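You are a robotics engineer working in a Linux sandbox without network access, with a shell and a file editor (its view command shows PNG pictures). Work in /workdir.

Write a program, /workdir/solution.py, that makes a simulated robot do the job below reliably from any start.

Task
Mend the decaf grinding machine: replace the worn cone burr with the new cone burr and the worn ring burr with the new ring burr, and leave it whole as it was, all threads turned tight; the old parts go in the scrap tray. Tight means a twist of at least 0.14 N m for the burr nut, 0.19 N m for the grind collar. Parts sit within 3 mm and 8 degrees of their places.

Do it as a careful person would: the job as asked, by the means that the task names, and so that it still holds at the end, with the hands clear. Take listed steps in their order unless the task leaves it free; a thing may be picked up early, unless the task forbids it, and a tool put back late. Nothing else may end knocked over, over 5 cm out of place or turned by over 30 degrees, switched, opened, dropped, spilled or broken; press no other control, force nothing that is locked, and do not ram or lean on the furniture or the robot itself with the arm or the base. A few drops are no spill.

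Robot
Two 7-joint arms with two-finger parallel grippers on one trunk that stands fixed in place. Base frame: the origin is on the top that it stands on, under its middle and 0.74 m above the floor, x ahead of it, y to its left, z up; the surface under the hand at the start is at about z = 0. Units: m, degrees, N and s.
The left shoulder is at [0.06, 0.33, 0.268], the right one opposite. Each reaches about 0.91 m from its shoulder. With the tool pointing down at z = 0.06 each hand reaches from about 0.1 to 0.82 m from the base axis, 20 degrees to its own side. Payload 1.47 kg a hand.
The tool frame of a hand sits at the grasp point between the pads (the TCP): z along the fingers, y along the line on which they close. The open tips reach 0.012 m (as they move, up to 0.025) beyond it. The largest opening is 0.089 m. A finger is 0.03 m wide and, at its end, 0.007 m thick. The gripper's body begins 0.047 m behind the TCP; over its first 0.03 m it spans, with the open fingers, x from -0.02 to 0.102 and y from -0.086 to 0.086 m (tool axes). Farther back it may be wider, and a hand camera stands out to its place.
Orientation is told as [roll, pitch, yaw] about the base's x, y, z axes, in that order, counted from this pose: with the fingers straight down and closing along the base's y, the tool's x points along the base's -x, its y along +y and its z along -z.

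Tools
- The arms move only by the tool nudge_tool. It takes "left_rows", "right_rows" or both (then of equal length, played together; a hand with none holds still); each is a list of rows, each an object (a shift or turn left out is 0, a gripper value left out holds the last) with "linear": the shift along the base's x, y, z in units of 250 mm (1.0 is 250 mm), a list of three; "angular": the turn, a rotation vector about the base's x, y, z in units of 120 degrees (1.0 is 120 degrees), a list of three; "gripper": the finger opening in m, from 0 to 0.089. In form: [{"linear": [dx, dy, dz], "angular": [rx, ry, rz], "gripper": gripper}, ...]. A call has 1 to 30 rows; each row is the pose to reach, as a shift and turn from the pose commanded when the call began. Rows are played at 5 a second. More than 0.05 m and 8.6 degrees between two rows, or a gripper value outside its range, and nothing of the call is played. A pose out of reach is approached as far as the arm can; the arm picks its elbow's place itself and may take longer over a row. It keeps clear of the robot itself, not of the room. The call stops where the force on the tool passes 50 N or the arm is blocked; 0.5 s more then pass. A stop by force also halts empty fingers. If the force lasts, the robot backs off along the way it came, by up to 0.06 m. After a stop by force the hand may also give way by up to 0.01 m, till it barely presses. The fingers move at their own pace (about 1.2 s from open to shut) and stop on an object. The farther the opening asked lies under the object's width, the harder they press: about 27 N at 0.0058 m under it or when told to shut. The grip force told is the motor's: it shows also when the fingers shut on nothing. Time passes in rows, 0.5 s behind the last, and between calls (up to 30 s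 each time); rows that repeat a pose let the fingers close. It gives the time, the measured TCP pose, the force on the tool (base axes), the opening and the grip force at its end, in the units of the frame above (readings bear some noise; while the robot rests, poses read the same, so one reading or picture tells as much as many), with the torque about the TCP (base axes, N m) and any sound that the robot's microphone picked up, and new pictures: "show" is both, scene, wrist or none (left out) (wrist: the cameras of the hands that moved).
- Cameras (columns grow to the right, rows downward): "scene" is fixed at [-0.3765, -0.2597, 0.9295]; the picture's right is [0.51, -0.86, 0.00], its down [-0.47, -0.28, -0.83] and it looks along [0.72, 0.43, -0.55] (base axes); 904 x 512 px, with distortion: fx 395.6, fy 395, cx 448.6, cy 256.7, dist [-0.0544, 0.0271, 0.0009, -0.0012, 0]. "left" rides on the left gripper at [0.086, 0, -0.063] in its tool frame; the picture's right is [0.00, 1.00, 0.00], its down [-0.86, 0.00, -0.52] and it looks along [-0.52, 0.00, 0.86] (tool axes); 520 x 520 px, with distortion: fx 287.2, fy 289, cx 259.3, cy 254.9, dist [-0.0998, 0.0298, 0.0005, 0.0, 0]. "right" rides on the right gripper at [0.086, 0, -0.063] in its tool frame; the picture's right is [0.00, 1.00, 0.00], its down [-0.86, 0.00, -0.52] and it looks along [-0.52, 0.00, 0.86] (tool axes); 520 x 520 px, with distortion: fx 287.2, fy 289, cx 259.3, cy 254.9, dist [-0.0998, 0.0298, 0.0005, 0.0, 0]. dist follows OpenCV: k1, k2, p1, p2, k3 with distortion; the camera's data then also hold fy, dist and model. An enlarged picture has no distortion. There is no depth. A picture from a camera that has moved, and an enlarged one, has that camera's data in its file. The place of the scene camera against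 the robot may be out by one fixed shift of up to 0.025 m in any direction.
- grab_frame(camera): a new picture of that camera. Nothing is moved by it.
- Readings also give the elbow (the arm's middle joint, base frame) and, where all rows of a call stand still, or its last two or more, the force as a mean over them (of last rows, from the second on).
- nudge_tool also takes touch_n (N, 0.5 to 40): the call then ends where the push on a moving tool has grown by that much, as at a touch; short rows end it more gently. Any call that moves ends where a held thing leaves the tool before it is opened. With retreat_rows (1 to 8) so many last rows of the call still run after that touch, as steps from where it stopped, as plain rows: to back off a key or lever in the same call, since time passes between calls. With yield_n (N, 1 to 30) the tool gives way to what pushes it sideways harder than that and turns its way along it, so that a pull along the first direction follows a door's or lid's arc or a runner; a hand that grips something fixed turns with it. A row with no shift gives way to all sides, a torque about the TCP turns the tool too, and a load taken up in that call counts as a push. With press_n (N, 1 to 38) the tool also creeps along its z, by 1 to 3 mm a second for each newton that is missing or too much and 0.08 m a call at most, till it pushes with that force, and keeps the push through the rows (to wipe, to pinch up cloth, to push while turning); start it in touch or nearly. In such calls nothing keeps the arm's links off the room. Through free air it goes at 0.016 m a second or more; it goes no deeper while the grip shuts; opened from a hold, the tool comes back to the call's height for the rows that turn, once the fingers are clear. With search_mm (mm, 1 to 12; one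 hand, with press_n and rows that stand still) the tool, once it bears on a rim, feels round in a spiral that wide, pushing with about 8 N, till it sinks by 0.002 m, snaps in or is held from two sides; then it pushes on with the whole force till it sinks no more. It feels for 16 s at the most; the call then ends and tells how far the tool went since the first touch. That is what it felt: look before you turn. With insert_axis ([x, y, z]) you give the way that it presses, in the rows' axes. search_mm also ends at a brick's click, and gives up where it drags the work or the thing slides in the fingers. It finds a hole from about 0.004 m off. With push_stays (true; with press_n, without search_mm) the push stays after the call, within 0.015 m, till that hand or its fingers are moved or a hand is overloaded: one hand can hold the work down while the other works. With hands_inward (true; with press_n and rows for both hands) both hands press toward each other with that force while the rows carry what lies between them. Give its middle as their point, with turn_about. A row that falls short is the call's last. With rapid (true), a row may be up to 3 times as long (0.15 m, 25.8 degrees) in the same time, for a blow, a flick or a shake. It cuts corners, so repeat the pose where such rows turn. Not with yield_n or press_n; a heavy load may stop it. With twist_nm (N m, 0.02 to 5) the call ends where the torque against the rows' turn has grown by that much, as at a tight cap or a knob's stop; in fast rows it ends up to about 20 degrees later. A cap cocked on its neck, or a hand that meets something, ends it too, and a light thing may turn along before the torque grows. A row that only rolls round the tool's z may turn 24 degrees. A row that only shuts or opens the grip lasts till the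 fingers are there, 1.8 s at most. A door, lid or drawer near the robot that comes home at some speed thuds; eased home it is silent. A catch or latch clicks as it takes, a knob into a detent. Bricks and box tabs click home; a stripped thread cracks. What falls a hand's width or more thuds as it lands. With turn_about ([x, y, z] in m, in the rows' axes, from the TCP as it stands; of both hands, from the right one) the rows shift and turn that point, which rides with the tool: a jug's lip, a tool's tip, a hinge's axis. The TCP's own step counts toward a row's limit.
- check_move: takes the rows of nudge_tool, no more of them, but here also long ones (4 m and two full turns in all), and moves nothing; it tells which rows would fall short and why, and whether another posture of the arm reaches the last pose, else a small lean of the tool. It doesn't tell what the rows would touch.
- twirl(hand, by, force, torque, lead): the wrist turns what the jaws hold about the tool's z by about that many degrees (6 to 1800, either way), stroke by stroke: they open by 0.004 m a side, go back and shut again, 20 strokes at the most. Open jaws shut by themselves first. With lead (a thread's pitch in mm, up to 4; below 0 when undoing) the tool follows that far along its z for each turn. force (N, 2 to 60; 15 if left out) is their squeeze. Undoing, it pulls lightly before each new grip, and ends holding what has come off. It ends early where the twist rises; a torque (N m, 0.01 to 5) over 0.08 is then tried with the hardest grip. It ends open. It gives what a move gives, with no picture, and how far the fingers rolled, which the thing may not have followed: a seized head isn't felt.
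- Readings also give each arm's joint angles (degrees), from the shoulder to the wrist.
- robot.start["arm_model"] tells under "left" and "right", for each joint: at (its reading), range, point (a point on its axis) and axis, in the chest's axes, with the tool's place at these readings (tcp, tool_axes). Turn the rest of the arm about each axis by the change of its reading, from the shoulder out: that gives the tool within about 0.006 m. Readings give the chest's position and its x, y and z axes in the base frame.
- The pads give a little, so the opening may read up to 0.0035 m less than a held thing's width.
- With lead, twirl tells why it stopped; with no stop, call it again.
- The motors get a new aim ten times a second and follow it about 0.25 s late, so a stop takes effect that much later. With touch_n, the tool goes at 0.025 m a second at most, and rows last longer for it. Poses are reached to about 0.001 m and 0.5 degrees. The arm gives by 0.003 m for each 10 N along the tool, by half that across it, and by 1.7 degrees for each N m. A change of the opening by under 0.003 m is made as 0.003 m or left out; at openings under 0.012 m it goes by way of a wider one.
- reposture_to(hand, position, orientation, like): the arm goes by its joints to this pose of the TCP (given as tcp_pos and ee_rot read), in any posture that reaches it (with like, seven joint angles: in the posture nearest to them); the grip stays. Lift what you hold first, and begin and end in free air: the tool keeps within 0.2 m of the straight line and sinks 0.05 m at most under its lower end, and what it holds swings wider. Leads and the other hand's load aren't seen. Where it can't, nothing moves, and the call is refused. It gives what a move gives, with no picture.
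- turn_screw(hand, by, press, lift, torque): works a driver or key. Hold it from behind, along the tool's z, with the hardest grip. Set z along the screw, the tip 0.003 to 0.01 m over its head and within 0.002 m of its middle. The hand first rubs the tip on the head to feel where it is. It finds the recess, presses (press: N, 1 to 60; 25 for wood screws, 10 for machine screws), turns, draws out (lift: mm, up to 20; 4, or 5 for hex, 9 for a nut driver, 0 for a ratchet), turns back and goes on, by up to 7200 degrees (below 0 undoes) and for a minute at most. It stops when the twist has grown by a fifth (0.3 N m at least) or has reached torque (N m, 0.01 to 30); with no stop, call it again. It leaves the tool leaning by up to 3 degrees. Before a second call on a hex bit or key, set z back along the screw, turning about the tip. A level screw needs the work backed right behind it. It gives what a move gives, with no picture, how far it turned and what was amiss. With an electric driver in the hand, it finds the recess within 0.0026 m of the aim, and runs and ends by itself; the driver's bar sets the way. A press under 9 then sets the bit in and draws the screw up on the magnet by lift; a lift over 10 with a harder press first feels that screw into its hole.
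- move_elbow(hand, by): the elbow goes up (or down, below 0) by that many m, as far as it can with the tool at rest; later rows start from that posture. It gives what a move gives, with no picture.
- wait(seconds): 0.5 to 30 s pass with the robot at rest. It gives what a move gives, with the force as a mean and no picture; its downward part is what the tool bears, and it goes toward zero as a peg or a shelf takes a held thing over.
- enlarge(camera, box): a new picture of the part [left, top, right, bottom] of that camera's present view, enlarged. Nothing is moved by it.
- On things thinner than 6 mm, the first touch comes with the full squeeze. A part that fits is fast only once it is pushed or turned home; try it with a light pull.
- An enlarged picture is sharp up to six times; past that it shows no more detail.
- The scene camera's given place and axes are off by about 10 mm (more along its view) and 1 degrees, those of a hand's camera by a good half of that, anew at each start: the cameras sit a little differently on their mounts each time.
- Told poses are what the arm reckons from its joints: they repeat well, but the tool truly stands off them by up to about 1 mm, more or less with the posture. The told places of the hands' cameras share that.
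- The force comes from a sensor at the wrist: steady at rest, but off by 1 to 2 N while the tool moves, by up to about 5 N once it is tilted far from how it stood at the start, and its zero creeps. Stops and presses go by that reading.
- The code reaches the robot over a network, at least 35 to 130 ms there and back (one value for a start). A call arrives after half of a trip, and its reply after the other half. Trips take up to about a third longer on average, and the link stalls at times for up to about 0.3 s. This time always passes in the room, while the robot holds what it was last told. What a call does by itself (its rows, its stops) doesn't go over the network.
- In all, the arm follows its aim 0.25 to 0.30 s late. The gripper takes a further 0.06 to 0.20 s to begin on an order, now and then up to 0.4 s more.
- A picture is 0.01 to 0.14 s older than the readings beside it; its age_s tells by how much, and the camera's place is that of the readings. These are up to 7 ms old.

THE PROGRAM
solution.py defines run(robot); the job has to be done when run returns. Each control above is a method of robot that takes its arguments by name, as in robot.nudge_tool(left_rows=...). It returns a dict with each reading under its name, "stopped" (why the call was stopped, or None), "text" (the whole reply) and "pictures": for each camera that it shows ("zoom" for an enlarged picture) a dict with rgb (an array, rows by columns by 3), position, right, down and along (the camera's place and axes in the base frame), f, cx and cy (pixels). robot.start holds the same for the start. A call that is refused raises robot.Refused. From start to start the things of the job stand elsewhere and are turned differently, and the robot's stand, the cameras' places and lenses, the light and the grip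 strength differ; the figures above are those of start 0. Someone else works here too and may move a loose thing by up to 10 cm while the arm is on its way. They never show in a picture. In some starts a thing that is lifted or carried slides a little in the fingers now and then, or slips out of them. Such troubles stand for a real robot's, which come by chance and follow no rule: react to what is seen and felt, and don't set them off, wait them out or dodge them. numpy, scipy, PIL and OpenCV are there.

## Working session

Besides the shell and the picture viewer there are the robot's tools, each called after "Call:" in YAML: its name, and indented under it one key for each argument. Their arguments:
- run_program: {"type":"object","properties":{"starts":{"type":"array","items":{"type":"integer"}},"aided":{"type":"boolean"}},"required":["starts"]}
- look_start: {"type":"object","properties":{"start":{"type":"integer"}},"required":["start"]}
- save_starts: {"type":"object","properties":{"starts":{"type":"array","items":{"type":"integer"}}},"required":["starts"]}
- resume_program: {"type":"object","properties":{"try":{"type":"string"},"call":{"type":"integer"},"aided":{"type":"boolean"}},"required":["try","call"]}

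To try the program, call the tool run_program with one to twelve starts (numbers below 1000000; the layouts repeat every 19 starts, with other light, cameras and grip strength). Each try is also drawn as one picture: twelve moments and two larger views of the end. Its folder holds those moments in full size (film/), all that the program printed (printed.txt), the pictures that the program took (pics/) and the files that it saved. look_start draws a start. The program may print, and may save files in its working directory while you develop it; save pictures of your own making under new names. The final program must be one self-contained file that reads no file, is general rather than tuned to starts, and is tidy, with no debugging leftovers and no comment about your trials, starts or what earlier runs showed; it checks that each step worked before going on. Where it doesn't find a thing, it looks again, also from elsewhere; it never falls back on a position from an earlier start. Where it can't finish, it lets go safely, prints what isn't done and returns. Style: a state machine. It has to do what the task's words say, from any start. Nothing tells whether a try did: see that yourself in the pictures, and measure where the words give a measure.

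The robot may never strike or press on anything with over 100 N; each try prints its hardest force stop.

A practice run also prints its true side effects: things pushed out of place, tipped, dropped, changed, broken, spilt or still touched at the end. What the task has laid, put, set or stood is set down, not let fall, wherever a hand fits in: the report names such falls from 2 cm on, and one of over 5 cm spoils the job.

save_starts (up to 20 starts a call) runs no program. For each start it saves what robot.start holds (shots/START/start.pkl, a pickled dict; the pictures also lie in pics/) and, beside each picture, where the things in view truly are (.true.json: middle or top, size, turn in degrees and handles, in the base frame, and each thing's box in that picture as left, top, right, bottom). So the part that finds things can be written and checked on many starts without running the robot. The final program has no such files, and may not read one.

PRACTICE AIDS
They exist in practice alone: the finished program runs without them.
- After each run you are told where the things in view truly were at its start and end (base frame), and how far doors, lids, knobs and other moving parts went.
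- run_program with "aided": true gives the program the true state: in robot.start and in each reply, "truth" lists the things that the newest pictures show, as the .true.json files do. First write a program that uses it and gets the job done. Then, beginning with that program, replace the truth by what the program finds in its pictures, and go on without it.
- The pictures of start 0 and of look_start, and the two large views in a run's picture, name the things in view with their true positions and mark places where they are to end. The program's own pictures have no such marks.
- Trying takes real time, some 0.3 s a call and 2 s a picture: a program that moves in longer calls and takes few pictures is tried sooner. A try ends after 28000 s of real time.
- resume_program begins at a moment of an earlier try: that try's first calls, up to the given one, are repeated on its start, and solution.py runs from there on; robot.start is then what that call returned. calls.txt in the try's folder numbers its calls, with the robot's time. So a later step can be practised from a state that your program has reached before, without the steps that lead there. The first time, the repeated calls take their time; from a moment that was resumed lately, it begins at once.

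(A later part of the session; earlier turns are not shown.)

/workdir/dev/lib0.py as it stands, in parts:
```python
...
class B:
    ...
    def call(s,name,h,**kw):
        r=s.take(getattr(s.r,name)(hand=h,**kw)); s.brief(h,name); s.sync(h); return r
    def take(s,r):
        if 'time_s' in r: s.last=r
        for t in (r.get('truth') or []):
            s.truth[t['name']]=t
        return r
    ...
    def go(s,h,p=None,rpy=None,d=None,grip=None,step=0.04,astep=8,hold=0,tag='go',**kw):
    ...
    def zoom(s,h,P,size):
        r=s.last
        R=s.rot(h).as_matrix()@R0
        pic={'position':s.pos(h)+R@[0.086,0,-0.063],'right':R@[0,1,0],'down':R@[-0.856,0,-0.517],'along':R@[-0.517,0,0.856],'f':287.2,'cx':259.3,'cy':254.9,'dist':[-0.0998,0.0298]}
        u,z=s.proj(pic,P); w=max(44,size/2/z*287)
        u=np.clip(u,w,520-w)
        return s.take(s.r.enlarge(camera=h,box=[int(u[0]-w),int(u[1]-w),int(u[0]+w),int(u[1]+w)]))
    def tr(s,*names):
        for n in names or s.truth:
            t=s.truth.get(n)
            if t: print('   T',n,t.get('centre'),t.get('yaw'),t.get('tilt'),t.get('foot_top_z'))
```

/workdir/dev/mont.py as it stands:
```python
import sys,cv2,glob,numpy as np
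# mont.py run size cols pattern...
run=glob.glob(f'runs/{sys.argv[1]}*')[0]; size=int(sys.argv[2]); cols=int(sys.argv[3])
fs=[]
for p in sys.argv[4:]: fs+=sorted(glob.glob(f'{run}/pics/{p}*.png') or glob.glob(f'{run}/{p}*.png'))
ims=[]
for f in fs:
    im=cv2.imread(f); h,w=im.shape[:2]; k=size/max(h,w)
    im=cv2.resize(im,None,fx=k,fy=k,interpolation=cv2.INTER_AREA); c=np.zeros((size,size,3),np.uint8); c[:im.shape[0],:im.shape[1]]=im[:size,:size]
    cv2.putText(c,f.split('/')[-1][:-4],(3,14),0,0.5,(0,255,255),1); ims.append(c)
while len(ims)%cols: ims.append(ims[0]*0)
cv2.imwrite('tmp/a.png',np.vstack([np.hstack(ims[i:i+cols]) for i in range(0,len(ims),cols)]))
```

Call:
resume_program:
  try: "runs/004_start0"
  call: 18
  aided: true

```text
start 0: the program ran to its end; ended at 113 s after 5 calls; force stops 0; side effects: none; picture: runs/005_start0/film.png
truly, at the start (base frame, m): decaf grinder middle [0.281, 0.038, 0.087], turned -42.0 degrees; new cone burr middle [0.301, 0.38, 0.018], turned -87.0 degrees; new ring burr middle [0.304, 0.312, 0.017], turned -87.0 degrees; dose hopper middle [0.295, 0.055, 0.197], turned -42.0 degrees; hopper lid middle [0.295, 0.055, 0.233], turned -42.0 degrees; catch cup middle [0.251, 0.005, 0.042], turned -42.0 degrees; grind collar middle [0.295, 0.055, 0.161], turned -42.0 degrees; burr scrap tray top [0.302, -0.285, 0.006], turned -79.0 degrees; burr change leaflet middle [0.595, -0.054, 0.293], turned -92.0 degrees
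truly, at the end (base frame, m): decaf grinder middle [0.281, 0.038, 0.087], turned -42.0 degrees; new ring burr middle [0.304, 0.312, 0.017], turned -87.0 degrees; dose hopper middle [0.291, -0.12, 0.03], turned -42.0 degrees; hopper lid middle [0.291, -0.12, 0.066], turned -42.0 degrees; catch cup middle [0.251, 0.005, 0.042], turned -42.0 degrees; burr nut middle [0.295, 0.055, 0.172], turned -42.0 degrees; grind collar middle [0.295, 0.055, 0.167], turned -71.0 degrees; worn cone burr middle [0.295, 0.055, 0.152], turned -42.0 degrees; worn ring burr middle [0.295, 0.055, 0.151], turned -42.0 degrees; burr scrap tray top [0.302, -0.285, 0.006], turned -79.0 degrees; burr change leaflet middle [0.595, -0.054, 0.293], turned -92.0 degrees; spares tray middle [0.303, 0.342, 0.008], turned -87.0 degrees; scrap tray middle [0.302, -0.285, 0.013], turned -79.0 degrees; red napkin middle [0.264, -0.533, 0.018], its own corners [[0.197, -0.45, 0.005], [0.176, -0.61, 0.005], [0.356, -0.594, 0.005], [0.324, -0.449, 0.005]], 33% lying open
```

```bash
cd /workdir; ls runs runs/005*; cat runs/005*/log.txt; cat runs/005*/calls.txt | tail -3
```

```text
runs:
002_start0
003_start0
004_start0
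005_start0

runs/005_start0:
calls.txt
film
film.png
log.txt
pics
printed.txt
solution.py
[108.2] twirl left p=[0.2959, 0.0546, 0.1791] rot=[-0.5, -0.2, -29.9] F=[0.1, 0.1, -0.3] T=[-0.02, 0.02, 0.0] gap=0.0784 gf=0.0 j7=175.8 stop= ['fingers rolled: -780.0', 'strokes: 5']
   T grind collar [0.295, 0.055, 0.167] -71.0 0 [0.149, 0.185]
   T decaf grinder [0.281, 0.038, 0.087] -42.0 0 [0.0, 0.174]
[109.6] go left p=[0.2959, 0.0549, 0.1833] rot=[-0.5, -0.2, -29.9] F=[0.0, 0.4, 0.0] T=[-0.06, 0.0, 0.0] gap=0.0784 gf=0.1 j7=174.3 stop= []
[110.9] go left p=[0.2962, 0.0542, 0.1873] rot=[-0.5, -0.2, -29.8] F=[0.4, -0.3, 0.0] T=[0.04, 0.06, 0.0] gap=0.0784 gf=0.1 j7=173.2 stop= []
[113.2] go left p=[0.2957, 0.055, 0.2474] rot=[-0.5, -0.2, -29.8] F=[0.6, 0.0, -0.5] T=[0.0, 0.1, 0.0] gap=0.0784 gf=0.0 j7=167.5 stop= []
   T grind collar [0.295, 0.055, 0.167] -71.0 0 [0.149, 0.185]
   T worn ring burr [0.295, 0.055, 0.151] -42.0 0 [0.14, 0.162]
21 109.6 s nudge_tool
22 110.9 s nudge_tool
23 113.2 s nudge_tool
```

```bash
cd /workdir; cat > dev/e1.py <<'E'
def run(robot):
    b=B(robot); A=np.array([0.295,0.055]); h='left'
    at=lambda xy,z:[xy[0],xy[1],z]
    b.go(h,p=at(A,0.178),rpy=[0,0,-120])
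    yaw=-120
    for k in range(5):
        b.go(h,grip=0.04,hold=2)
        r=b.go(h,d=[0,0,0.002],hold=3,tag='pull')
        if r['left_ft_force'][2]>-3: break
        b.go(h,d=[0,0,-0.002],hold=1)
        b.go(h,d=[0,0,0.0005],rpy=[0,0,yaw-(-90)],hold=2,tag='turn')
        b.go(h,grip=0.08,hold=1)
        b.go(h,rpy=[0,0,yaw],show='wrist');b.tr('grind collar')
    b.go(h,d=[0,0,0.004],hold=2)
    b.go(h,d=[0,0,0.06],hold=2,step=0.01,show='wrist');b.tr('grind collar','worn ring burr')
E
cat dev/lib0.py dev/e1.py > solution.py
```

```text
(no output)
```

Call:
resume_program:
  try: "runs/005_start0"
  call: 20
  aided: true

```text
start 0: the program ran to its end; ended at 131 s after 11 calls; force stops 0; side effects: burr collar is still touched; picture: runs/006_start0/film.png
truly, at the start (base frame, m): decaf grinder middle [0.281, 0.038, 0.087], turned -42.0 degrees; new cone burr middle [0.301, 0.38, 0.018], turned -87.0 degrees; new ring burr middle [0.304, 0.312, 0.017], turned -87.0 degrees; dose hopper middle [0.295, 0.055, 0.197], turned -42.0 degrees; hopper lid middle [0.295, 0.055, 0.233], turned -42.0 degrees; catch cup middle [0.251, 0.005, 0.042], turned -42.0 degrees; grind collar middle [0.295, 0.055, 0.161], turned -42.0 degrees; burr scrap tray top [0.302, -0.285, 0.006], turned -79.0 degrees; burr change leaflet middle [0.595, -0.054, 0.293], turned -92.0 degrees
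truly, at the end (base frame, m): decaf grinder middle [0.281, 0.038, 0.087], turned -42.0 degrees; new ring burr middle [0.304, 0.312, 0.017], turned -87.0 degrees; dose hopper middle [0.291, -0.12, 0.03], turned -42.0 degrees; hopper lid middle [0.291, -0.12, 0.066], turned -42.0 degrees; catch cup middle [0.251, 0.005, 0.042], turned -42.0 degrees; burr nut middle [0.295, 0.055, 0.172], turned -42.0 degrees; grind collar middle [0.295, 0.055, 0.233], turned 19.0 degrees; worn cone burr middle [0.295, 0.055, 0.152], turned -42.0 degrees; worn ring burr middle [0.295, 0.055, 0.151], turned -42.0 degrees; burr scrap tray top [0.302, -0.285, 0.006], turned -79.0 degrees; burr change leaflet middle [0.595, -0.054, 0.293], turned -92.0 degrees; spares tray middle [0.303, 0.342, 0.008], turned -87.0 degrees; scrap tray middle [0.302, -0.285, 0.013], turned -79.0 degrees; red napkin middle [0.264, -0.533, 0.018], its own corners [[0.197, -0.45, 0.005], [0.176, -0.61, 0.005], [0.356, -0.594, 0.005], [0.324, -0.449, 0.005]], 33% lying open
```

```bash
cd /workdir; cat runs/006*/log.txt; cat runs/006*/calls.txt | tail -3
```

```text
[111.4] go left p=[0.295, 0.0548, 0.1778] rot=[-0.1, -0.1, -120.1] F=[0.3, 0.2, -0.4] T=[-0.03, 0.05, 0.0] gap=0.0784 gf=0.0 j7=94.5 stop= []
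[113.3] go left p=[0.2955, 0.0548, 0.178] rot=[0.0, -0.2, -120.1] F=[1.8, -0.8, 0.4] T=[-0.02, 0.04, -0.01] gap=0.0627 gf=26.7 j7=94.5 stop= []
[114.8] pull left p=[0.2955, 0.0548, 0.178] rot=[0.0, -0.2, -120.1] F=[2.8, -2.1, -4.3] T=[-0.07, -0.05, 0.0] gap=0.0627 gf=26.9 j7=94.5 stop= []
[115.8] go left p=[0.2955, 0.0548, 0.178] rot=[0.0, -0.2, -120.1] F=[0.6, 0.0, 0.2] T=[-0.04, 0.0, 0.0] gap=0.0627 gf=27.4 j7=94.5 stop= []
[119.3] turn left p=[0.2952, 0.055, 0.1781] rot=[0.0, 0.0, -29.9] F=[0.3, 0.1, -0.3] T=[-0.02, -0.01, 0.01] gap=0.0627 gf=27.2 j7=172.5 stop= []
[120.8] go left p=[0.2952, 0.055, 0.1781] rot=[-0.1, 0.0, -29.9] F=[-0.3, 0.3, -0.3] T=[-0.05, -0.04, 0.0] gap=0.0803 gf=0.0 j7=172.5 stop= []
[123.8] go left p=[0.2953, 0.0549, 0.1784] rot=[0.0, 0.0, -120.3] F=[0.3, 0.2, 0.5] T=[-0.03, 0.05, 0.01] gap=0.0803 gf=0.0 j7=92.5 stop= []
   T grind collar [0.295, 0.055, 0.167] 19.0 0 [0.149, 0.185]
[125.7] go left p=[0.2951, 0.0547, 0.1784] rot=[0.1, 0.0, -120.0] F=[0.9, -0.4, 0.5] T=[-0.03, -0.05, 0.0] gap=0.0627 gf=26.9 j7=92.8 stop= []
[127.1] pull left p=[0.2953, 0.0548, 0.1798] rot=[0.0, 0.0, -120.0] F=[1.0, -0.2, -2.0] T=[-0.03, 0.04, 0.0] gap=0.0627 gf=26.8 j7=92.8 stop= []
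[128.4] go left p=[0.2953, 0.0547, 0.1839] rot=[0.0, 0.0, -120.0] F=[0.5, 0.2, -2.0] T=[-0.03, 0.09, 0.01] gap=0.0627 gf=27.5 j7=92.7 stop= []
[130.7] go left p=[0.2946, 0.0552, 0.245] rot=[0.0, 0.0, -120.0] F=[0.2, 0.0, -1.7] T=[0.0, 0.04, 0.0] gap=0.0627 gf=27.0 j7=92.1 stop= []
   T grind collar [0.295, 0.055, 0.234] 19.0 0 [0.215, 0.252]
   T worn ring burr [0.295, 0.055, 0.151] -42.0 0 [0.14, 0.162]
29 127.1 s nudge_tool
30 128.4 s nudge_tool
31 130.7 s nudge_tool
```

```bash
cd /workdir; cat > dev/e1.py <<'E'
def run(robot):
    b=B(robot); A=np.array([0.295,0.055]); h='left'
    at=lambda xy,z:[xy[0],xy[1],z]
    b.go(h,p=at(A,0.26),rpy=[0,0,0],show='wrist')
    C=[0.3,0.2]
    b.go(h,p=at(C,0.26)); b.go(h,p=at(C,0.04),show='wrist')
    b.go(h,d=[0,0,-0.02],step=0.002,touch_n=3)
    b.go(h,grip=0.089,hold=2)
    b.go(h,p=at(C,0.26),show='wrist'); b.tr('grind collar')
    b.go(h,p=at(A,0.22),show='wrist'); b.zoom(h,at(A,0.155),0.08)
    b.go(h,p=at(A,0.165),step=0.02,grip=0.07,show='wrist'); b.zoom(h,at(A,0.155),0.08)
    b.go(h,grip=0.03,hold=2,show='wrist')
    for i in range(3): b.go(h,d=[0,0,0.002],hold=2)
    b.go(h,p=at(A,0.26),step=0.01,hold=2,show='wrist'); b.tr('worn ring burr'); b.zoom(h,at(A,0.25),0.08)
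    S=[0.30,-0.26]
    b.go(h,p=at(S,0.26)); b.go(h,p=at(S,0.045),show='wrist')
    b.go(h,d=[0,0,-0.03],step=0.002,touch_n=3)
    b.go(h,grip=0.065,hold=2)
    b.go(h,p=at(S,0.26),show='wrist'); b.tr('worn ring burr')
    b.go(h,p=at(A,0.22),show='wrist'); b.zoom(h,at(A,0.155),0.08)
    b.go(h,p=at(A,0.186),step=0.02,grip=0.04,show='wrist'); b.zoom(h,at(A,0.165),0.06)
    b.go(h,grip=0.01,hold=2,show='wrist')
    b.call('twirl',h,by=-180,force=30,lead=-1.5)
    b.take(robot.grab_frame(camera=h)); b.tr('burr nut','worn cone burr')
E
cat dev/lib0.py dev/e1.py > solution.py
```

```text
(no output)
```

Call:
resume_program:
  try: "runs/006_start0"
  call: 31
  aided: true

```text
start 0: the program ran to its end; ended at 169 s after 28 calls; force stops 1, the hardest at 59 N; side effects: none; picture: runs/007_start0/film.png
truly, at the start (base frame, m): decaf grinder middle [0.281, 0.038, 0.087], turned -42.0 degrees; new cone burr middle [0.301, 0.38, 0.018], turned -87.0 degrees; new ring burr middle [0.304, 0.312, 0.017], turned -87.0 degrees; dose hopper middle [0.295, 0.055, 0.197], turned -42.0 degrees; hopper lid middle [0.295, 0.055, 0.233], turned -42.0 degrees; catch cup middle [0.251, 0.005, 0.042], turned -42.0 degrees; grind collar middle [0.295, 0.055, 0.161], turned -42.0 degrees; burr scrap tray top [0.302, -0.285, 0.006], turned -79.0 degrees; burr change leaflet middle [0.595, -0.054, 0.293], turned -92.0 degrees
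truly, at the end (base frame, m):
```

```bash
cd /workdir; cat runs/007*/log.txt; cat runs/007*/calls.txt | tail -3; python3 dev/mont.py 007 380 5 0
```

```text
[134.3] go left p=[0.2952, 0.0546, 0.2586] rot=[-0.1, 0.1, -5.0] F=[0.3, -0.1, -1.7] T=[0.02, 0.04, -0.01] gap=0.0627 gf=26.6 j7=175.2 stop= ["left hand out of reach, approached as far as the arm can: row 15 (row 15: the arm would meet the robot's body; short by 0.001 m and 5.0 degrees)"]
[135.8] go left p=[0.2997, 0.2006, 0.259] rot=[-0.2, 0.0, -5.1] F=[0.0, -0.3, -2.1] T=[0.04, 0.0, 0.0] gap=0.0627 gf=26.7 j7=157.3 stop= []
[138.1] go left p=[0.2999, 0.1994, 0.0956] rot=[-0.4, 0.4, -5.1] F=[0.2, 0.1, -1.6] T=[-0.03, 0.03, 0.01] gap=0.0627 gf=27.1 j7=170.9 stop=stopped in row 6 (left hand): the force on the tool passed its limit at 59 N (the readings ['stops so far: 1, the hardest at 59 N']
[139.3] go left p=[0.3007, 0.1987, 0.0959] rot=[-0.6, 0.4, -5.1] F=[0.0, 2.0, -1.2] T=[-0.16, 0.05, -0.05] gap=0.0627 gf=26.9 j7=170.3 stop=stopped in row 3 (left hand): the force on the tool changed by as much as was asked; the c ['stops so far: 1, the hardest at 59 N']
[141.2] go left p=[0.3008, 0.1997, 0.0965] rot=[-1.0, 0.6, -5.2] F=[-1.3, 6.1, 2.0] T=[-0.46, -0.03, -0.12] gap=0.0883 gf=0.0 j7=169.8 stop= ['stops so far: 1, the hardest at 59 N']
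[142.8] go left p=[0.2996, 0.2004, 0.2595] rot=[-0.2, 0.5, -5.1] F=[-0.1, -0.1, -0.1] T=[0.0, 0.0, 0.0] gap=0.0888 gf=0.1 j7=165.4 stop= ['stops so far: 1, the hardest at 59 N']
   T grind collar [0.3, 0.199, 0.084] 134.0 1 [0.066, 0.103]
[144.3] go left p=[0.2947, 0.0561, 0.2195] rot=[0.0, 0.7, -5.0] F=[0.4, 0.0, -0.2] T=[-0.01, 0.07, 0.0] gap=0.0888 gf=0.0 j7=175.5 stop= ['stops so far: 1, the hardest at 59 N']
[145.9] go left p=[0.2947, 0.0566, 0.2109] rot=[-0.2, 0.7, -5.1] F=[0.5, -0.1, -0.3] T=[0.02, 0.08, 0.01] gap=0.0701 gf=0.1 j7=175.3 stop= ["left hand out of reach, approached as far as the arm can: row 1 (row 1: the arm would meet the robot's body; short by 0.009 m and 0.0 degrees)", 'stops so far: 1, the hardest at 59 N']
[148.1] go left p=[0.2947, 0.0566, 0.2109] rot=[-0.2, 0.7, -5.1] F=[0.3, -0.1, -0.4] T=[0.01, 0.04, 0.01] gap=0.0301 gf=0.1 j7=175.3 stop= ['stops so far: 1, the hardest at 59 N']
[149.3] go left p=[0.2947, 0.0565, 0.2127] rot=[-0.2, 0.7, -5.1] F=[0.2, -0.2, -0.6] T=[0.02, 0.03, 0.01] gap=0.0301 gf=0.2 j7=175.3 stop= ['stops so far: 1, the hardest at 59 N']
[150.6] go left p=[0.2946, 0.0565, 0.2147] rot=[-0.2, 0.7, -5.1] F=[0.4, -0.1, -0.1] T=[0.02, 0.06, 0.0] gap=0.0301 gf=0.0 j7=175.4 stop= ['stops so far: 1, the hardest at 59 N']
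[151.8] go left p=[0.2947, 0.0567, 0.2167] rot=[-0.2, 0.7, -5.1] F=[0.8, -0.1, -0.6] T=[0.0, 0.12, 0.0] gap=0.0301 gf=0.0 j7=175.4 stop= ['stops so far: 1, the hardest at 59 N']
[154.7] go left p=[0.2949, 0.0568, 0.3058] rot=[-0.2, 0.5, -5.1] F=[0.7, 0.3, -0.5] T=[-0.04, 0.1, 0.0] gap=0.0301 gf=0.0 j7=175.4 stop= ['stops so far: 1, the hardest at 59 N']
   T worn ring burr [0.295, 0.055, 0.151] -42.0 0 [0.14, 0.162]
[155.7] go left p=[0.2956, 0.0258, 0.3051] rot=[0.0, 0.5, -5.1] F=[0.4, 0.3, 0.0] T=[-0.05, 0.06, 0.0] gap=0.0301 gf=0.1 j7=175.4 stop= ["left hand out of reach, approached as far as the arm can: row 1 (row 1: the arm would meet the robot's body; short by 0.009 m and 0.0 degrees)", 'stops so far: 1, the hardest at 59 N']
[156.6] go left p=[0.2955, 0.0253, 0.3015] rot=[-0.2, 0.6, -5.1] F=[0.2, 0.0, -0.5] T=[-0.01, 0.03, 0.01] gap=0.0301 gf=0.1 j7=175.4 stop= ["left hand out of reach, approached as far as the arm can: row 1 (row 1: the arm would meet the robot's body; short by 0.031 m and 0.0 degrees)", 'stops so far: 1, the hardest at 59 N']
[157.6] go left p=[0.2955, 0.0255, 0.3016] rot=[-0.2, 0.6, -5.1] F=[0.1, 0.0, -0.4] T=[0.0, 0.02, 0.0] gap=0.0301 gf=0.1 j7=175.4 stop= ["left hand out of reach, approached as far as the arm can: row 2 (row 2: the arm would meet the robot's body; short by 0.004 m and 0.0 degrees)", 'stops so far: 1, the hardest at 59 N']
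[159.5] go left p=[0.2956, 0.0255, 0.3015] rot=[-0.2, 0.6, -5.1] F=[0.1, 0.1, -0.5] T=[0.0, 0.02, 0.0] gap=0.0648 gf=0.0 j7=175.4 stop= ['stops so far: 1, the hardest at 59 N']
[160.3] go left p=[0.2955, 0.0258, 0.3068] rot=[-0.2, 0.5, -5.1] F=[0.2, 0.0, -0.4] T=[-0.01, 0.03, 0.0] gap=0.0648 gf=0.1 j7=175.5 stop= ["left hand out of reach, approached as far as the arm can: row 1 (row 1: the arm would meet the robot's body; short by 0.029 m and 0.0 degrees)", 'stops so far: 1, the hardest at 59 N']
   T worn ring burr [0.295, 0.055, 0.151] -42.0 0 [0.14, 0.162]
[162.6] go left p=[0.2902, 0.3412, 0.2667] rot=[-0.5, 0.6, -5.2] F=[0.3, 0.0, 0.0] T=[-0.01, 0.03, 0.0] gap=0.0648 gf=0.0 j7=134.7 stop= ['stops so far: 1, the hardest at 59 N']
[163.8] go left p=[0.2903, 0.3408, 0.2331] rot=[-0.3, 0.6, -5.2] F=[0.5, 0.1, -0.2] T=[-0.02, 0.08, 0.0] gap=0.04 gf=0.1 j7=134.8 stop= ['stops so far: 1, the hardest at 59 N']
[165.9] go left p=[0.2904, 0.3409, 0.2333] rot=[-0.3, 0.6, -5.1] F=[0.6, 0.1, -0.1] T=[-0.01, 0.09, 0.0] gap=0.0099 gf=0.0 j7=134.8 stop= ['stops so far: 1, the hardest at 59 N']
[168.3] twirl left p=[0.2904, 0.3409, 0.2333] rot=[-0.3, 0.6, -5.1] F=[0.5, 0.1, -0.2] T=[-0.01, 0.08, 0.0] gap=0.0 gf=22.3 j7=134.8 stop=the jaws are shut, and hold nothing ['stops so far: 1, the hardest at 59 N', 'fingers rolled: 0.0', 'strokes: 0', 'stopped: the jaws are shut, and hold nothing']
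   T burr nut [0.295, 0.055, 0.172] -42.0 0 [0.164, 0.179]
   T worn cone burr [0.295, 0.055, 0.152] -42.0 0 [0.14, 0.164]
57 165.9 s nudge_tool
58 168.3 s twirl
59 168.5 s grab_frame
```

View /workdir/tmp/a.png

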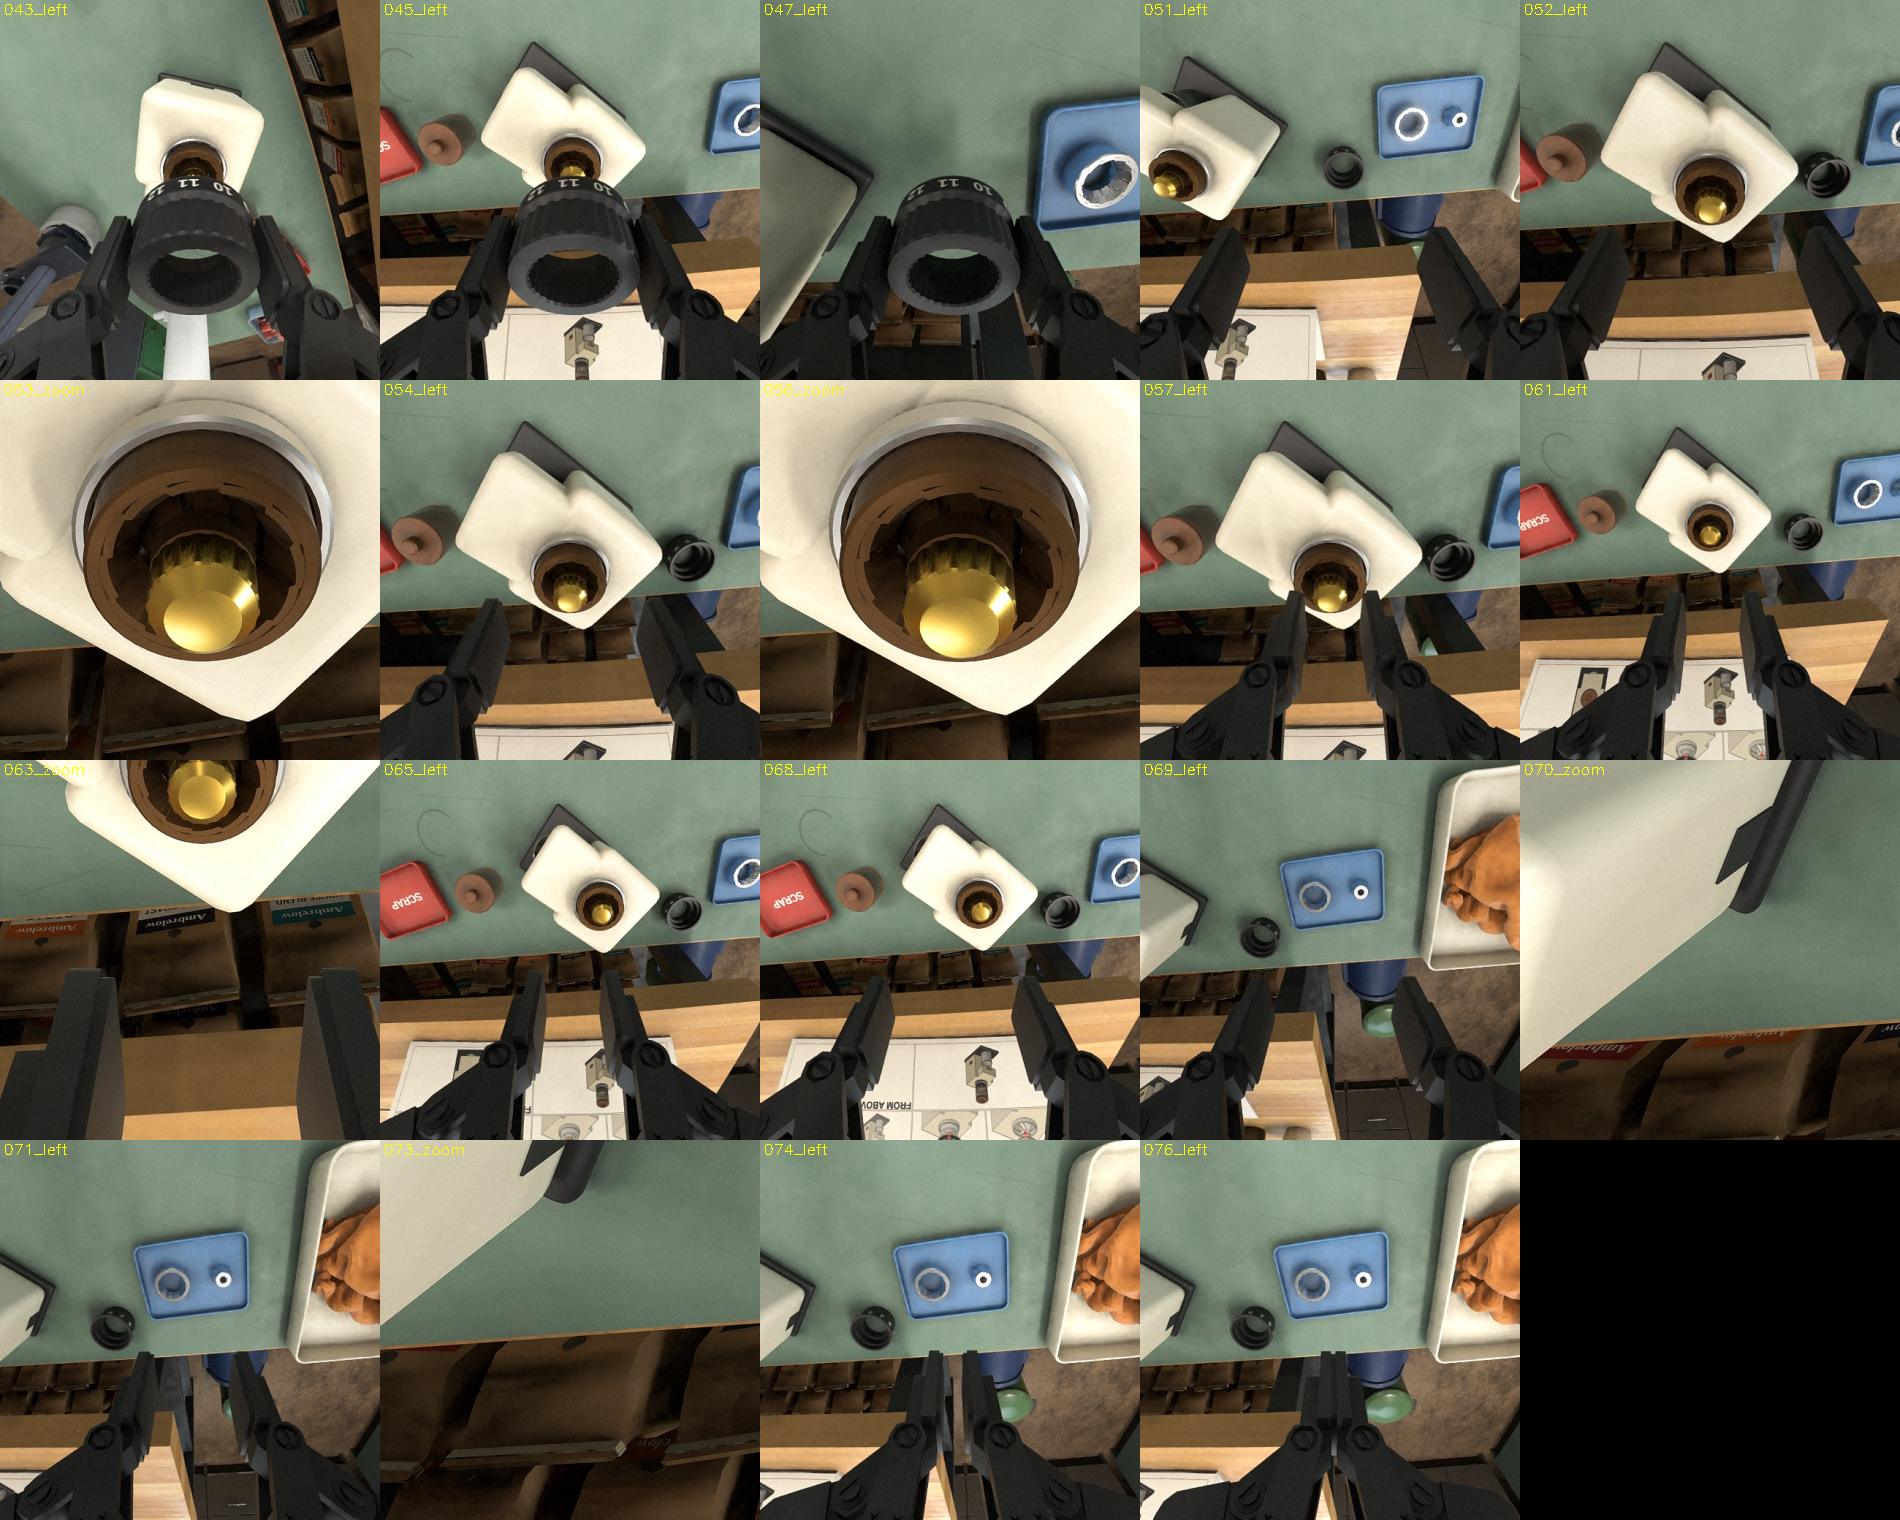

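```bash
cd /workdir; cat > dev/lib0.py <<'E'
import numpy as np, cv2, json, builtins
from scipy.spatial.transform import Rotation as Rot
def print(*a):
    with open('log.txt','a') as f: builtins.print(*a,file=f)
R0=np.diag([-1.,1,-1]); SH={'left':np.array([0.06,0.33]),'right':np.array([0.06,-0.33])}; SG={'left':1,'right':-1}
at=lambda xy,z:np.array([xy[0],xy[1],z])
class B:
    def __init__(s,robot):
        s.r=robot; s.last=robot.start; s.truth={}
        if 'time_s' not in s.last: s.last=robot.wait(seconds=0.5)
        s.take(robot.start); s.cmd={}; s.sync('left'); s.sync('right')
    def az(s,h,p): d=np.array(p[:2])-SH[h]; return np.degrees(np.arctan2(d[1],d[0]))
    def sync(s,h):
        y=s.last[h+'_ee_rot'][2]; g=s.az(h,s.pos(h))+SG[h]*(180+s.last[h+'_joint angles'][6])
        s.cmd[h]=(s.pos(h),y+360*round((g-y)/360),np.array(s.last[h+'_ee_rot'][:2]))
    def call(s,name,h,**kw):
        r=s.take(getattr(s.r,name)(hand=h,**kw)); s.brief(h,name); s.sync(h); return r
    def take(s,r):
        if 'time_s' in r: s.last=r
        for t in (r.get('truth') or []): s.truth[t['name']]=t
        return r
    def pos(s,h): return np.array(s.last[h+'_tcp_pos'],float)
    def rot(s,h): return Rot.from_euler('xyz',s.last[h+'_ee_rot'],degrees=True)
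    def brief(s,h,tag='',r=None):
        r=r or s.last
        std=('time_s','left_','right_','chest','stops so far')
        extra=[l[:150] for l in r['text'].split('\n') if not l.startswith(std) and 'joints allow' not in l and l!=r['stopped']]
        f=lambda v:' '.join(str(x) for x in v)
        if tag!='go' or extra or r['stopped']:
            print(f"{tag} {h[0]} p={f(np.round(s.pos(h)*1000,1))} r={f(r[h+'_ee_rot'])} F={f(r[h+'_ft_force'])} T={f(r[h+'_wrist_torque'])} g={r[h+'_finger_gap']}/{r[h+'_finger_force']}",(r['stopped'] or '')[:110].replace('the force on the tool changed by as much as was asked; the commanded pose now lies on','touch'),*extra)
    def go(s,h,p=None,yaw=None,d=None,grip=None,step=0.04,astep=8,hold=0,tag='go',tilt=(0,0),**kw):
        p0,y0,t0=s.cmd[h]
        dp=np.zeros(3) if p is None else np.array(p)-p0
        if d is not None: dp=np.array(d,float)
        dy=0 if yaw is None else yaw-y0
        n=int(max(1,np.ceil(np.linalg.norm(dp)/step),np.ceil(abs(dy)/astep)))
        if n+hold>30 or abs(dy)>170:
            r=s.go(h,p0+dp/2,y0+dy/2,grip=grip,step=step,astep=astep,tilt=tilt,**{k:v for k,v in kw.items() if k!='show'})
            if r['stopped']: return r
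            return s.go(h,p0+dp,y0+dy,grip=grip,step=step,astep=astep,hold=hold,tag=tag,tilt=tilt,**kw)
        rows=[]; r0=Rot.from_euler('xyz',[*t0,y0],degrees=True)
        if p is None and yaw is None: tilt=t0
        for i in list(range(1,n+1))+[n]*hold:
            rv=(Rot.from_euler('xyz',[*(t0+(np.array(tilt)-t0)*i/n),y0+dy*i/n],degrees=True)*r0.inv()).as_rotvec(degrees=True)
            row={'linear':list(dp*i/n/0.25),'angular':list(rv/120)}
            if grip is not None: row['gripper']=grip
            rows.append(row)
        r=s.take(s.r.nudge_tool(**{h+'_rows':rows},**kw)); s.brief(h,tag)
        s.cmd[h]=(p0+dp,y0+dy,np.array(tilt,float))
        if r['stopped'] or 'press_n' in kw or 'yield_n' in kw or 'out of reach' in r['text']: s.sync(h)
        return r
    def proj(s,pic,P):
        v=np.array(P)-pic['position']; z=v@pic['along']; x=v@pic['right']/z; y=v@pic['down']/z
        k=pic.get('dist',[0]*5); r2=x*x+y*y; f=1+k[0]*r2+k[1]*r2*r2
        return np.array([pic['cx']+pic['f']*x*f,pic['cy']+pic.get('fy',pic['f'])*y*f]),z
    def zoom(s,h,P,size):
        R=s.rot(h).as_matrix()@R0
        pic={'position':s.pos(h)+R@[0.086,0,-0.063],'right':R@[0,1,0],'down':R@[-0.856,0,-0.517],'along':R@[-0.517,0,0.856],'f':287.2,'cx':259.3,'cy':254.9,'dist':[-0.0998,0.0298]}
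        u,z=s.proj(pic,P); w=min(259,max(44,size/2/z*287))
        u=np.clip(u,w,520-w)
        return s.take(s.r.enlarge(camera=h,box=[int(u[0]-w),int(u[1]-w),int(u[0]+w),int(u[1]+w)]))
    def tr(s,*names):
        for n in names or s.truth:
            t=s.truth.get(n)
            if t: print('   T',n,t.get('centre'),t.get('yaw'),t.get('tilt'),t.get('foot_top_z'))
E
cat > dev/e1.py <<'E'
def run(robot):
    b=B(robot); A=np.array([0.295,0.055]); h='left'
    b.go(h,p=at(A,0.26),yaw=180)
    C=[0.2,0.19]
    b.go(h,p=at(C,0.26),yaw=160);b.go(h,p=at([0.18,0.175],0.26)); print(b.last['left_joint angles'])
    b.go(h,p=at([0.3,0.22],0.26),yaw=225);b.go(h,p=at([0.3,0.22],0.04),step=0.02)
    b.go(h,d=[0,0,-0.02],step=0.002,touch_n=3,tag='set')
    b.go(h,grip=0.089,hold=2)
    b.go(h,d=[0,0,0.25],show='wrist'); b.tr('grind collar')
    b.go(h,p=[0.3,0.45,0.3],yaw=180); print(b.last['left_joint angles'])
    h='right'
    b.go(h,p=at(A,0.30),yaw=-90); print(b.last['right_joint angles'])
    b.go(h,p=at(A,0.165),step=0.02,grip=0.07,show='wrist')
    b.go(h,grip=0.03,hold=2,show='wrist',tag='grip ring')
    for i in range(2): b.go(h,d=[0,0,0.002],hold=2,tag='pull')
    b.go(h,p=at(A,0.26),step=0.01,hold=2,show='wrist'); b.tr('worn ring burr')
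    S=[0.30,-0.255]
    b.go(h,p=at(S,0.26)); b.go(h,p=at(S,0.045))
    b.go(h,d=[0,0,-0.03],step=0.002,touch_n=3,tag='set')
    b.go(h,grip=0.065,hold=2)
    b.go(h,p=at(S,0.26),show='wrist'); b.tr('worn ring burr')
    b.go(h,p=at(A,0.26))
    b.go(h,p=at(A,0.183),step=0.02,grip=0.04,show='wrist'); b.zoom(h,at(A,0.165),0.07)
    b.go(h,grip=0.01,hold=2,show='wrist',tag='grip nut')
    for k in range(4):
        b.call('twirl',h,by=-360,force=30,lead=-1.25)
        b.take(robot.grab_frame(camera=h)); b.tr('burr nut','worn cone burr')
        if b.last['right_finger_force']>5: break
E
cat dev/lib0.py dev/e1.py > solution.py
```

```text
(no output)
```

Call:
resume_program:
  try: "runs/006_start0"
  call: 31
  aided: true

```text
start 0: the program ran to its end; ended at 373 s after 32 calls; force stops 0; side effects: none; picture: runs/008_start0/film.png
truly, at the start (base frame, m): decaf grinder middle [0.281, 0.038, 0.087], turned -42.0 degrees; new cone burr middle [0.301, 0.38, 0.018], turned -87.0 degrees; new ring burr middle [0.304, 0.312, 0.017], turned -87.0 degrees; dose hopper middle [0.295, 0.055, 0.197], turned -42.0 degrees; hopper lid middle [0.295, 0.055, 0.233], turned -42.0 degrees; catch cup middle [0.251, 0.005, 0.042], turned -42.0 degrees; grind collar middle [0.295, 0.055, 0.161], turned -42.0 degrees; burr scrap tray top [0.302, -0.285, 0.006], turned -79.0 degrees; burr change leaflet middle [0.595, -0.054, 0.293], turned -92.0 degrees
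truly, at the end (base frame, m): decaf grinder middle [0.278, 0.037, 0.087], turned -41.0 degrees; new cone burr middle [0.301, 0.38, 0.018], turned -87.0 degrees; new ring burr middle [0.304, 0.312, 0.017], turned -87.0 degrees; dose hopper middle [0.291, -0.12, 0.03], turned -42.0 degrees; hopper lid middle [0.291, -0.12, 0.066], turned -42.0 degrees; catch cup middle [0.249, 0.004, 0.042], turned -41.0 degrees; burr nut middle [0.292, 0.054, 0.172], turned -41.0 degrees; grind collar middle [0.3, 0.22, 0.018], turned 4.0 degrees; worn cone burr middle [0.292, 0.054, 0.152], turned -41.0 degrees; worn ring burr middle [0.302, -0.255, 0.017], turned -41.0 degrees; burr scrap tray top [0.302, -0.285, 0.006], turned -79.0 degrees; orange t-shirt middle [0.313, 0.604, 0.036], its own corners (two of the hem, then the upper outer ends) [[0.258, 0.522, 0.006], [0.25, 0.688, 0.013], [0.287, 0.655, 0.015], [0.309, 0.573, 0.005]], the middle of its top edge [0.322, 0.664, 0.009], 19% lying open; spares tray middle [0.303, 0.342, 0.008], turned -87.0 degrees; burr change leaflet middle [0.595, -0.054, 0.293], turned -92.0 degrees; laundry basket middle [0.306, 0.598, 0.023], turned -90.0 degrees; scrap tray middle [0.302, -0.285, 0.013], turned -79.0 degrees
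```

```bash
cd /workdir; cat runs/008*/log.txt; cat runs/008*/calls.txt | tail -3; python3 dev/mont.py 008 320 6 0
```

```text
[28.0, -63.1, 15.8, 154.8, 13.8, 87.4, 14.6]
set l p=300.0 219.5 29.5 r=0.0 0.2 -135.1 F=0.3 -0.1 -2.0 T=0.0 0.04 0.0 g=0.0627/26.9 stopped in row 7 (left hand): the force on the tool changed by as much as was asked; the commanded pose now li
   T grind collar [0.3, 0.22, 0.018] 4.0 0 [0.0, 0.036]
[0.0, -45.0, -18.4, 140.1, -13.0, 83.6, -11.4]
[42.9, -5.7, 15.0, 111.2, 1.6, 74.3, -32.5]
grip ring r p=294.9 54.1 164.5 r=0.1 0.2 -90.1 F=1.3 -0.2 0.6 T=0.01 0.33 0.16 g=0.056/26.7 
pull r p=294.9 54.2 164.6 r=0.0 0.0 -90.1 F=2.8 -0.7 -4.0 T=0.01 -0.31 -0.19 g=0.056/27.1 
pull r p=294.9 54.2 164.7 r=0.0 0.0 -90.1 F=4.3 0.7 -7.3 T=0.01 0.18 0.09 g=0.056/26.8 
   T worn ring burr [0.296, 0.055, 0.237] -41.0 4 [0.223, 0.25]
set r p=301.1 -254.9 41.5 r=-0.1 0.2 -90.0 F=0.1 -0.2 -1.2 T=0.03 0.02 0.0 g=0.0477/26.9 stopped in row 4 (right hand): the force on the tool changed by as much as was asked; the commanded pose now l
   T worn ring burr [0.302, -0.255, 0.017] -41.0 0 [0.006, 0.028]
grip nut r p=292.2 55.7 182.6 r=-0.2 -0.1 -89.8 F=-4.3 -0.4 0.4 T=0.02 0.0 0.0 g=0.0208/26.8 
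twirl r p=292.0 54.6 183.9 r=0.2 -0.2 -94.6 F=0.0 -0.1 0.1 T=0.01 0.0 0.0 g=0.032/0.3  fingers rolled: -360.0 strokes: 7
   T burr nut [0.292, 0.054, 0.172] -41.0 0 [0.164, 0.179]
   T worn cone burr [0.292, 0.054, 0.152] -41.0 0 [0.14, 0.164]
twirl r p=292.3 54.2 184.6 r=0.2 0.2 -156.0 F=0.0 -0.1 0.1 T=0.0 0.0 0.0 g=0.032/0.0  fingers rolled: -360.0 strokes: 7
   T burr nut [0.292, 0.054, 0.172] -41.0 0 [0.164, 0.179]
   T worn cone burr [0.292, 0.054, 0.152] -41.0 0 [0.14, 0.164]
twirl r p=291.8 53.7 185.3 r=0.0 0.2 -136.5 F=-0.1 0.3 0.1 T=-0.05 -0.01 0.0 g=0.0312/0.0 it turns too hard, or the strokes slip, at about 0.51 N m fingers rolled: -240.0 strokes: 5 stopped: it turns too hard, or the strokes slip, at about 0.51 N m
   T burr nut [0.292, 0.054, 0.172] -41.0 0 [0.164, 0.179]
   T worn cone burr [0.292, 0.054, 0.152] -41.0 0 [0.14, 0.164]
twirl r p=292.0 53.7 185.6 r=0.4 0.1 -18.5 F=-0.1 -0.2 0.1 T=0.02 -0.01 0.0 g=0.032/0.1  fingers rolled: -360.0 strokes: 6
   T burr nut [0.292, 0.054, 0.172] -41.0 0 [0.164, 0.179]
   T worn cone burr [0.292, 0.054, 0.152] -41.0 0 [0.14, 0.164]
61 330.4 s grab_frame
62 372.6 s twirl
63 372.8 s grab_frame
```

View /workdir/tmp/a.png

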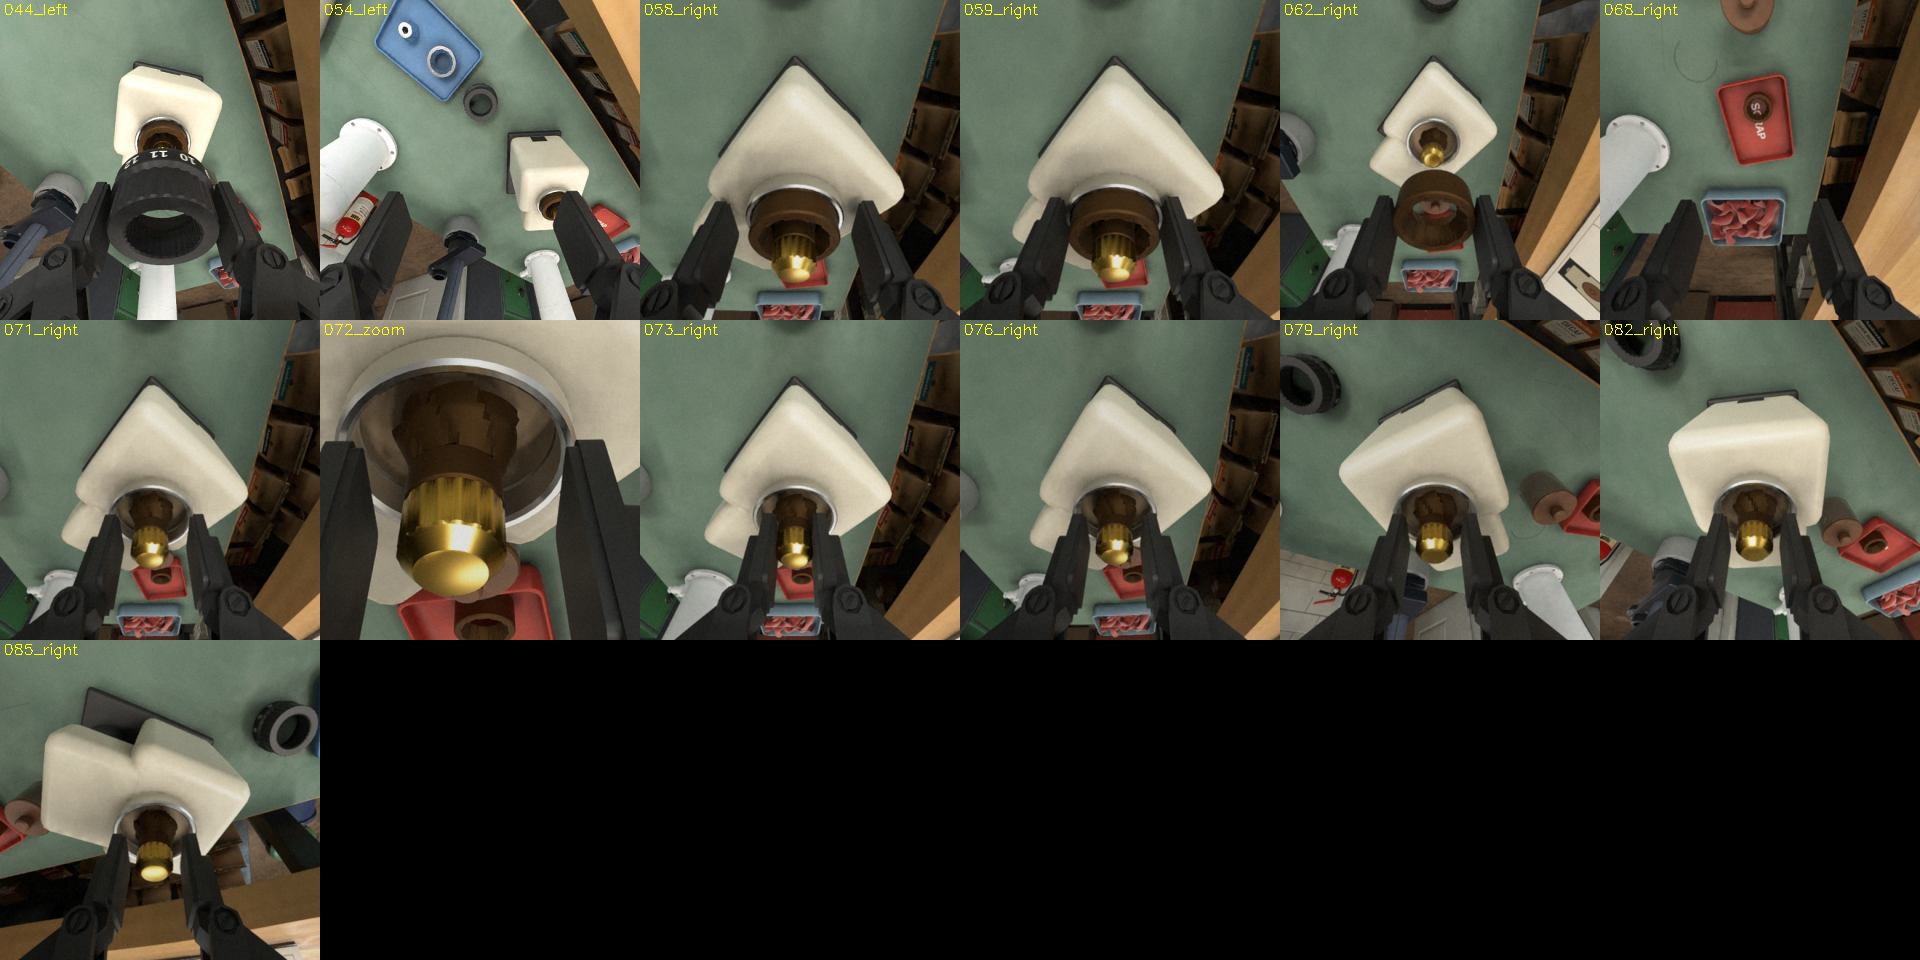

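```bash
cd /workdir; sed -n 33,50p runs/008*/calls.txt | tr '\n' ';'; cat > dev/e1.py <<'E'
def run(robot):
    b=B(robot); A=np.array([0.295,0.055]); h='right'
    P=[0.2,-0.2]
    b.go(h,p=at(P,0.3),yaw=-180); b.go(h,p=at(P,0.04))
    for g in (0.089,0.075,0.06,0.048,0.035,0.02,0.0):
        b.go(h,p=at(P,0.03),grip=g,hold=5)
        b.go(h,d=[0,0,-0.025],step=0.0015,touch_n=2,tag='tip')
    b.go(h,p=at(P,0.3))
    b.go(h,p=at(A,0.30),yaw=-90)
    b.go(h,p=at(A,0.175),step=0.02,grip=0.07)
    b.go(h,grip=0.03,hold=2,show='wrist',tag='grip ring')
    for i in range(2): b.go(h,d=[0,0,0.002],hold=2,tag='pull')
    b.go(h,p=at(A,0.26),step=0.01,hold=2,show='wrist'); b.tr('worn ring burr','decaf grinder')
    S=[0.30,-0.255]
    b.go(h,p=at(S,0.26)); b.go(h,p=at(S,0.05))
    b.go(h,d=[0,0,-0.03],step=0.002,touch_n=3,tag='set')
    b.go(h,grip=0.065,hold=2)
    b.go(h,p=at(S,0.26))
    b.go(h,p=at(A,0.26),yaw=-120)
    b.go(h,p=at(A,0.191),step=0.02,grip=0.04,tag='at nut')
    b.go(h,grip=0.0,hold=2,show='wrist',tag='grip nut')
    for y in (-118,-116,-114,-110,-100,-90): b.go(h,yaw=y,hold=2,tag='ccw')
    b.take(robot.grab_frame(camera=h)); b.tr('burr nut','worn cone burr','decaf grinder')
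    for y in (-100,-110,-120,-130): b.go(h,yaw=y,hold=2,tag='cw')
    b.take(robot.grab_frame(camera=h)); b.tr('burr nut','worn cone burr','decaf grinder')
E
cat dev/lib0.py dev/e1.py > solution.py
```

```text
33 134.6 s nudge_tool;34 135.4 s nudge_tool;35 137.9 s nudge_tool;36 140.7 s nudge_tool;37 142.8 s nudge_tool;38 144.7 s nudge_tool;39 146.7 s nudge_tool;40 148.8 s nudge_tool;41 151.8 s nudge_tool;42 153.9 s nudge_tool;43 155.7 s nudge_tool;44 157.0 s nudge_tool;45 158.3 s nudge_tool;46 161.3 s nudge_tool;47 164.4 s nudge_tool;48 166.2 s nudge_tool;49 167.7 s nudge_tool;50 169.7 s nudge_tool;
```

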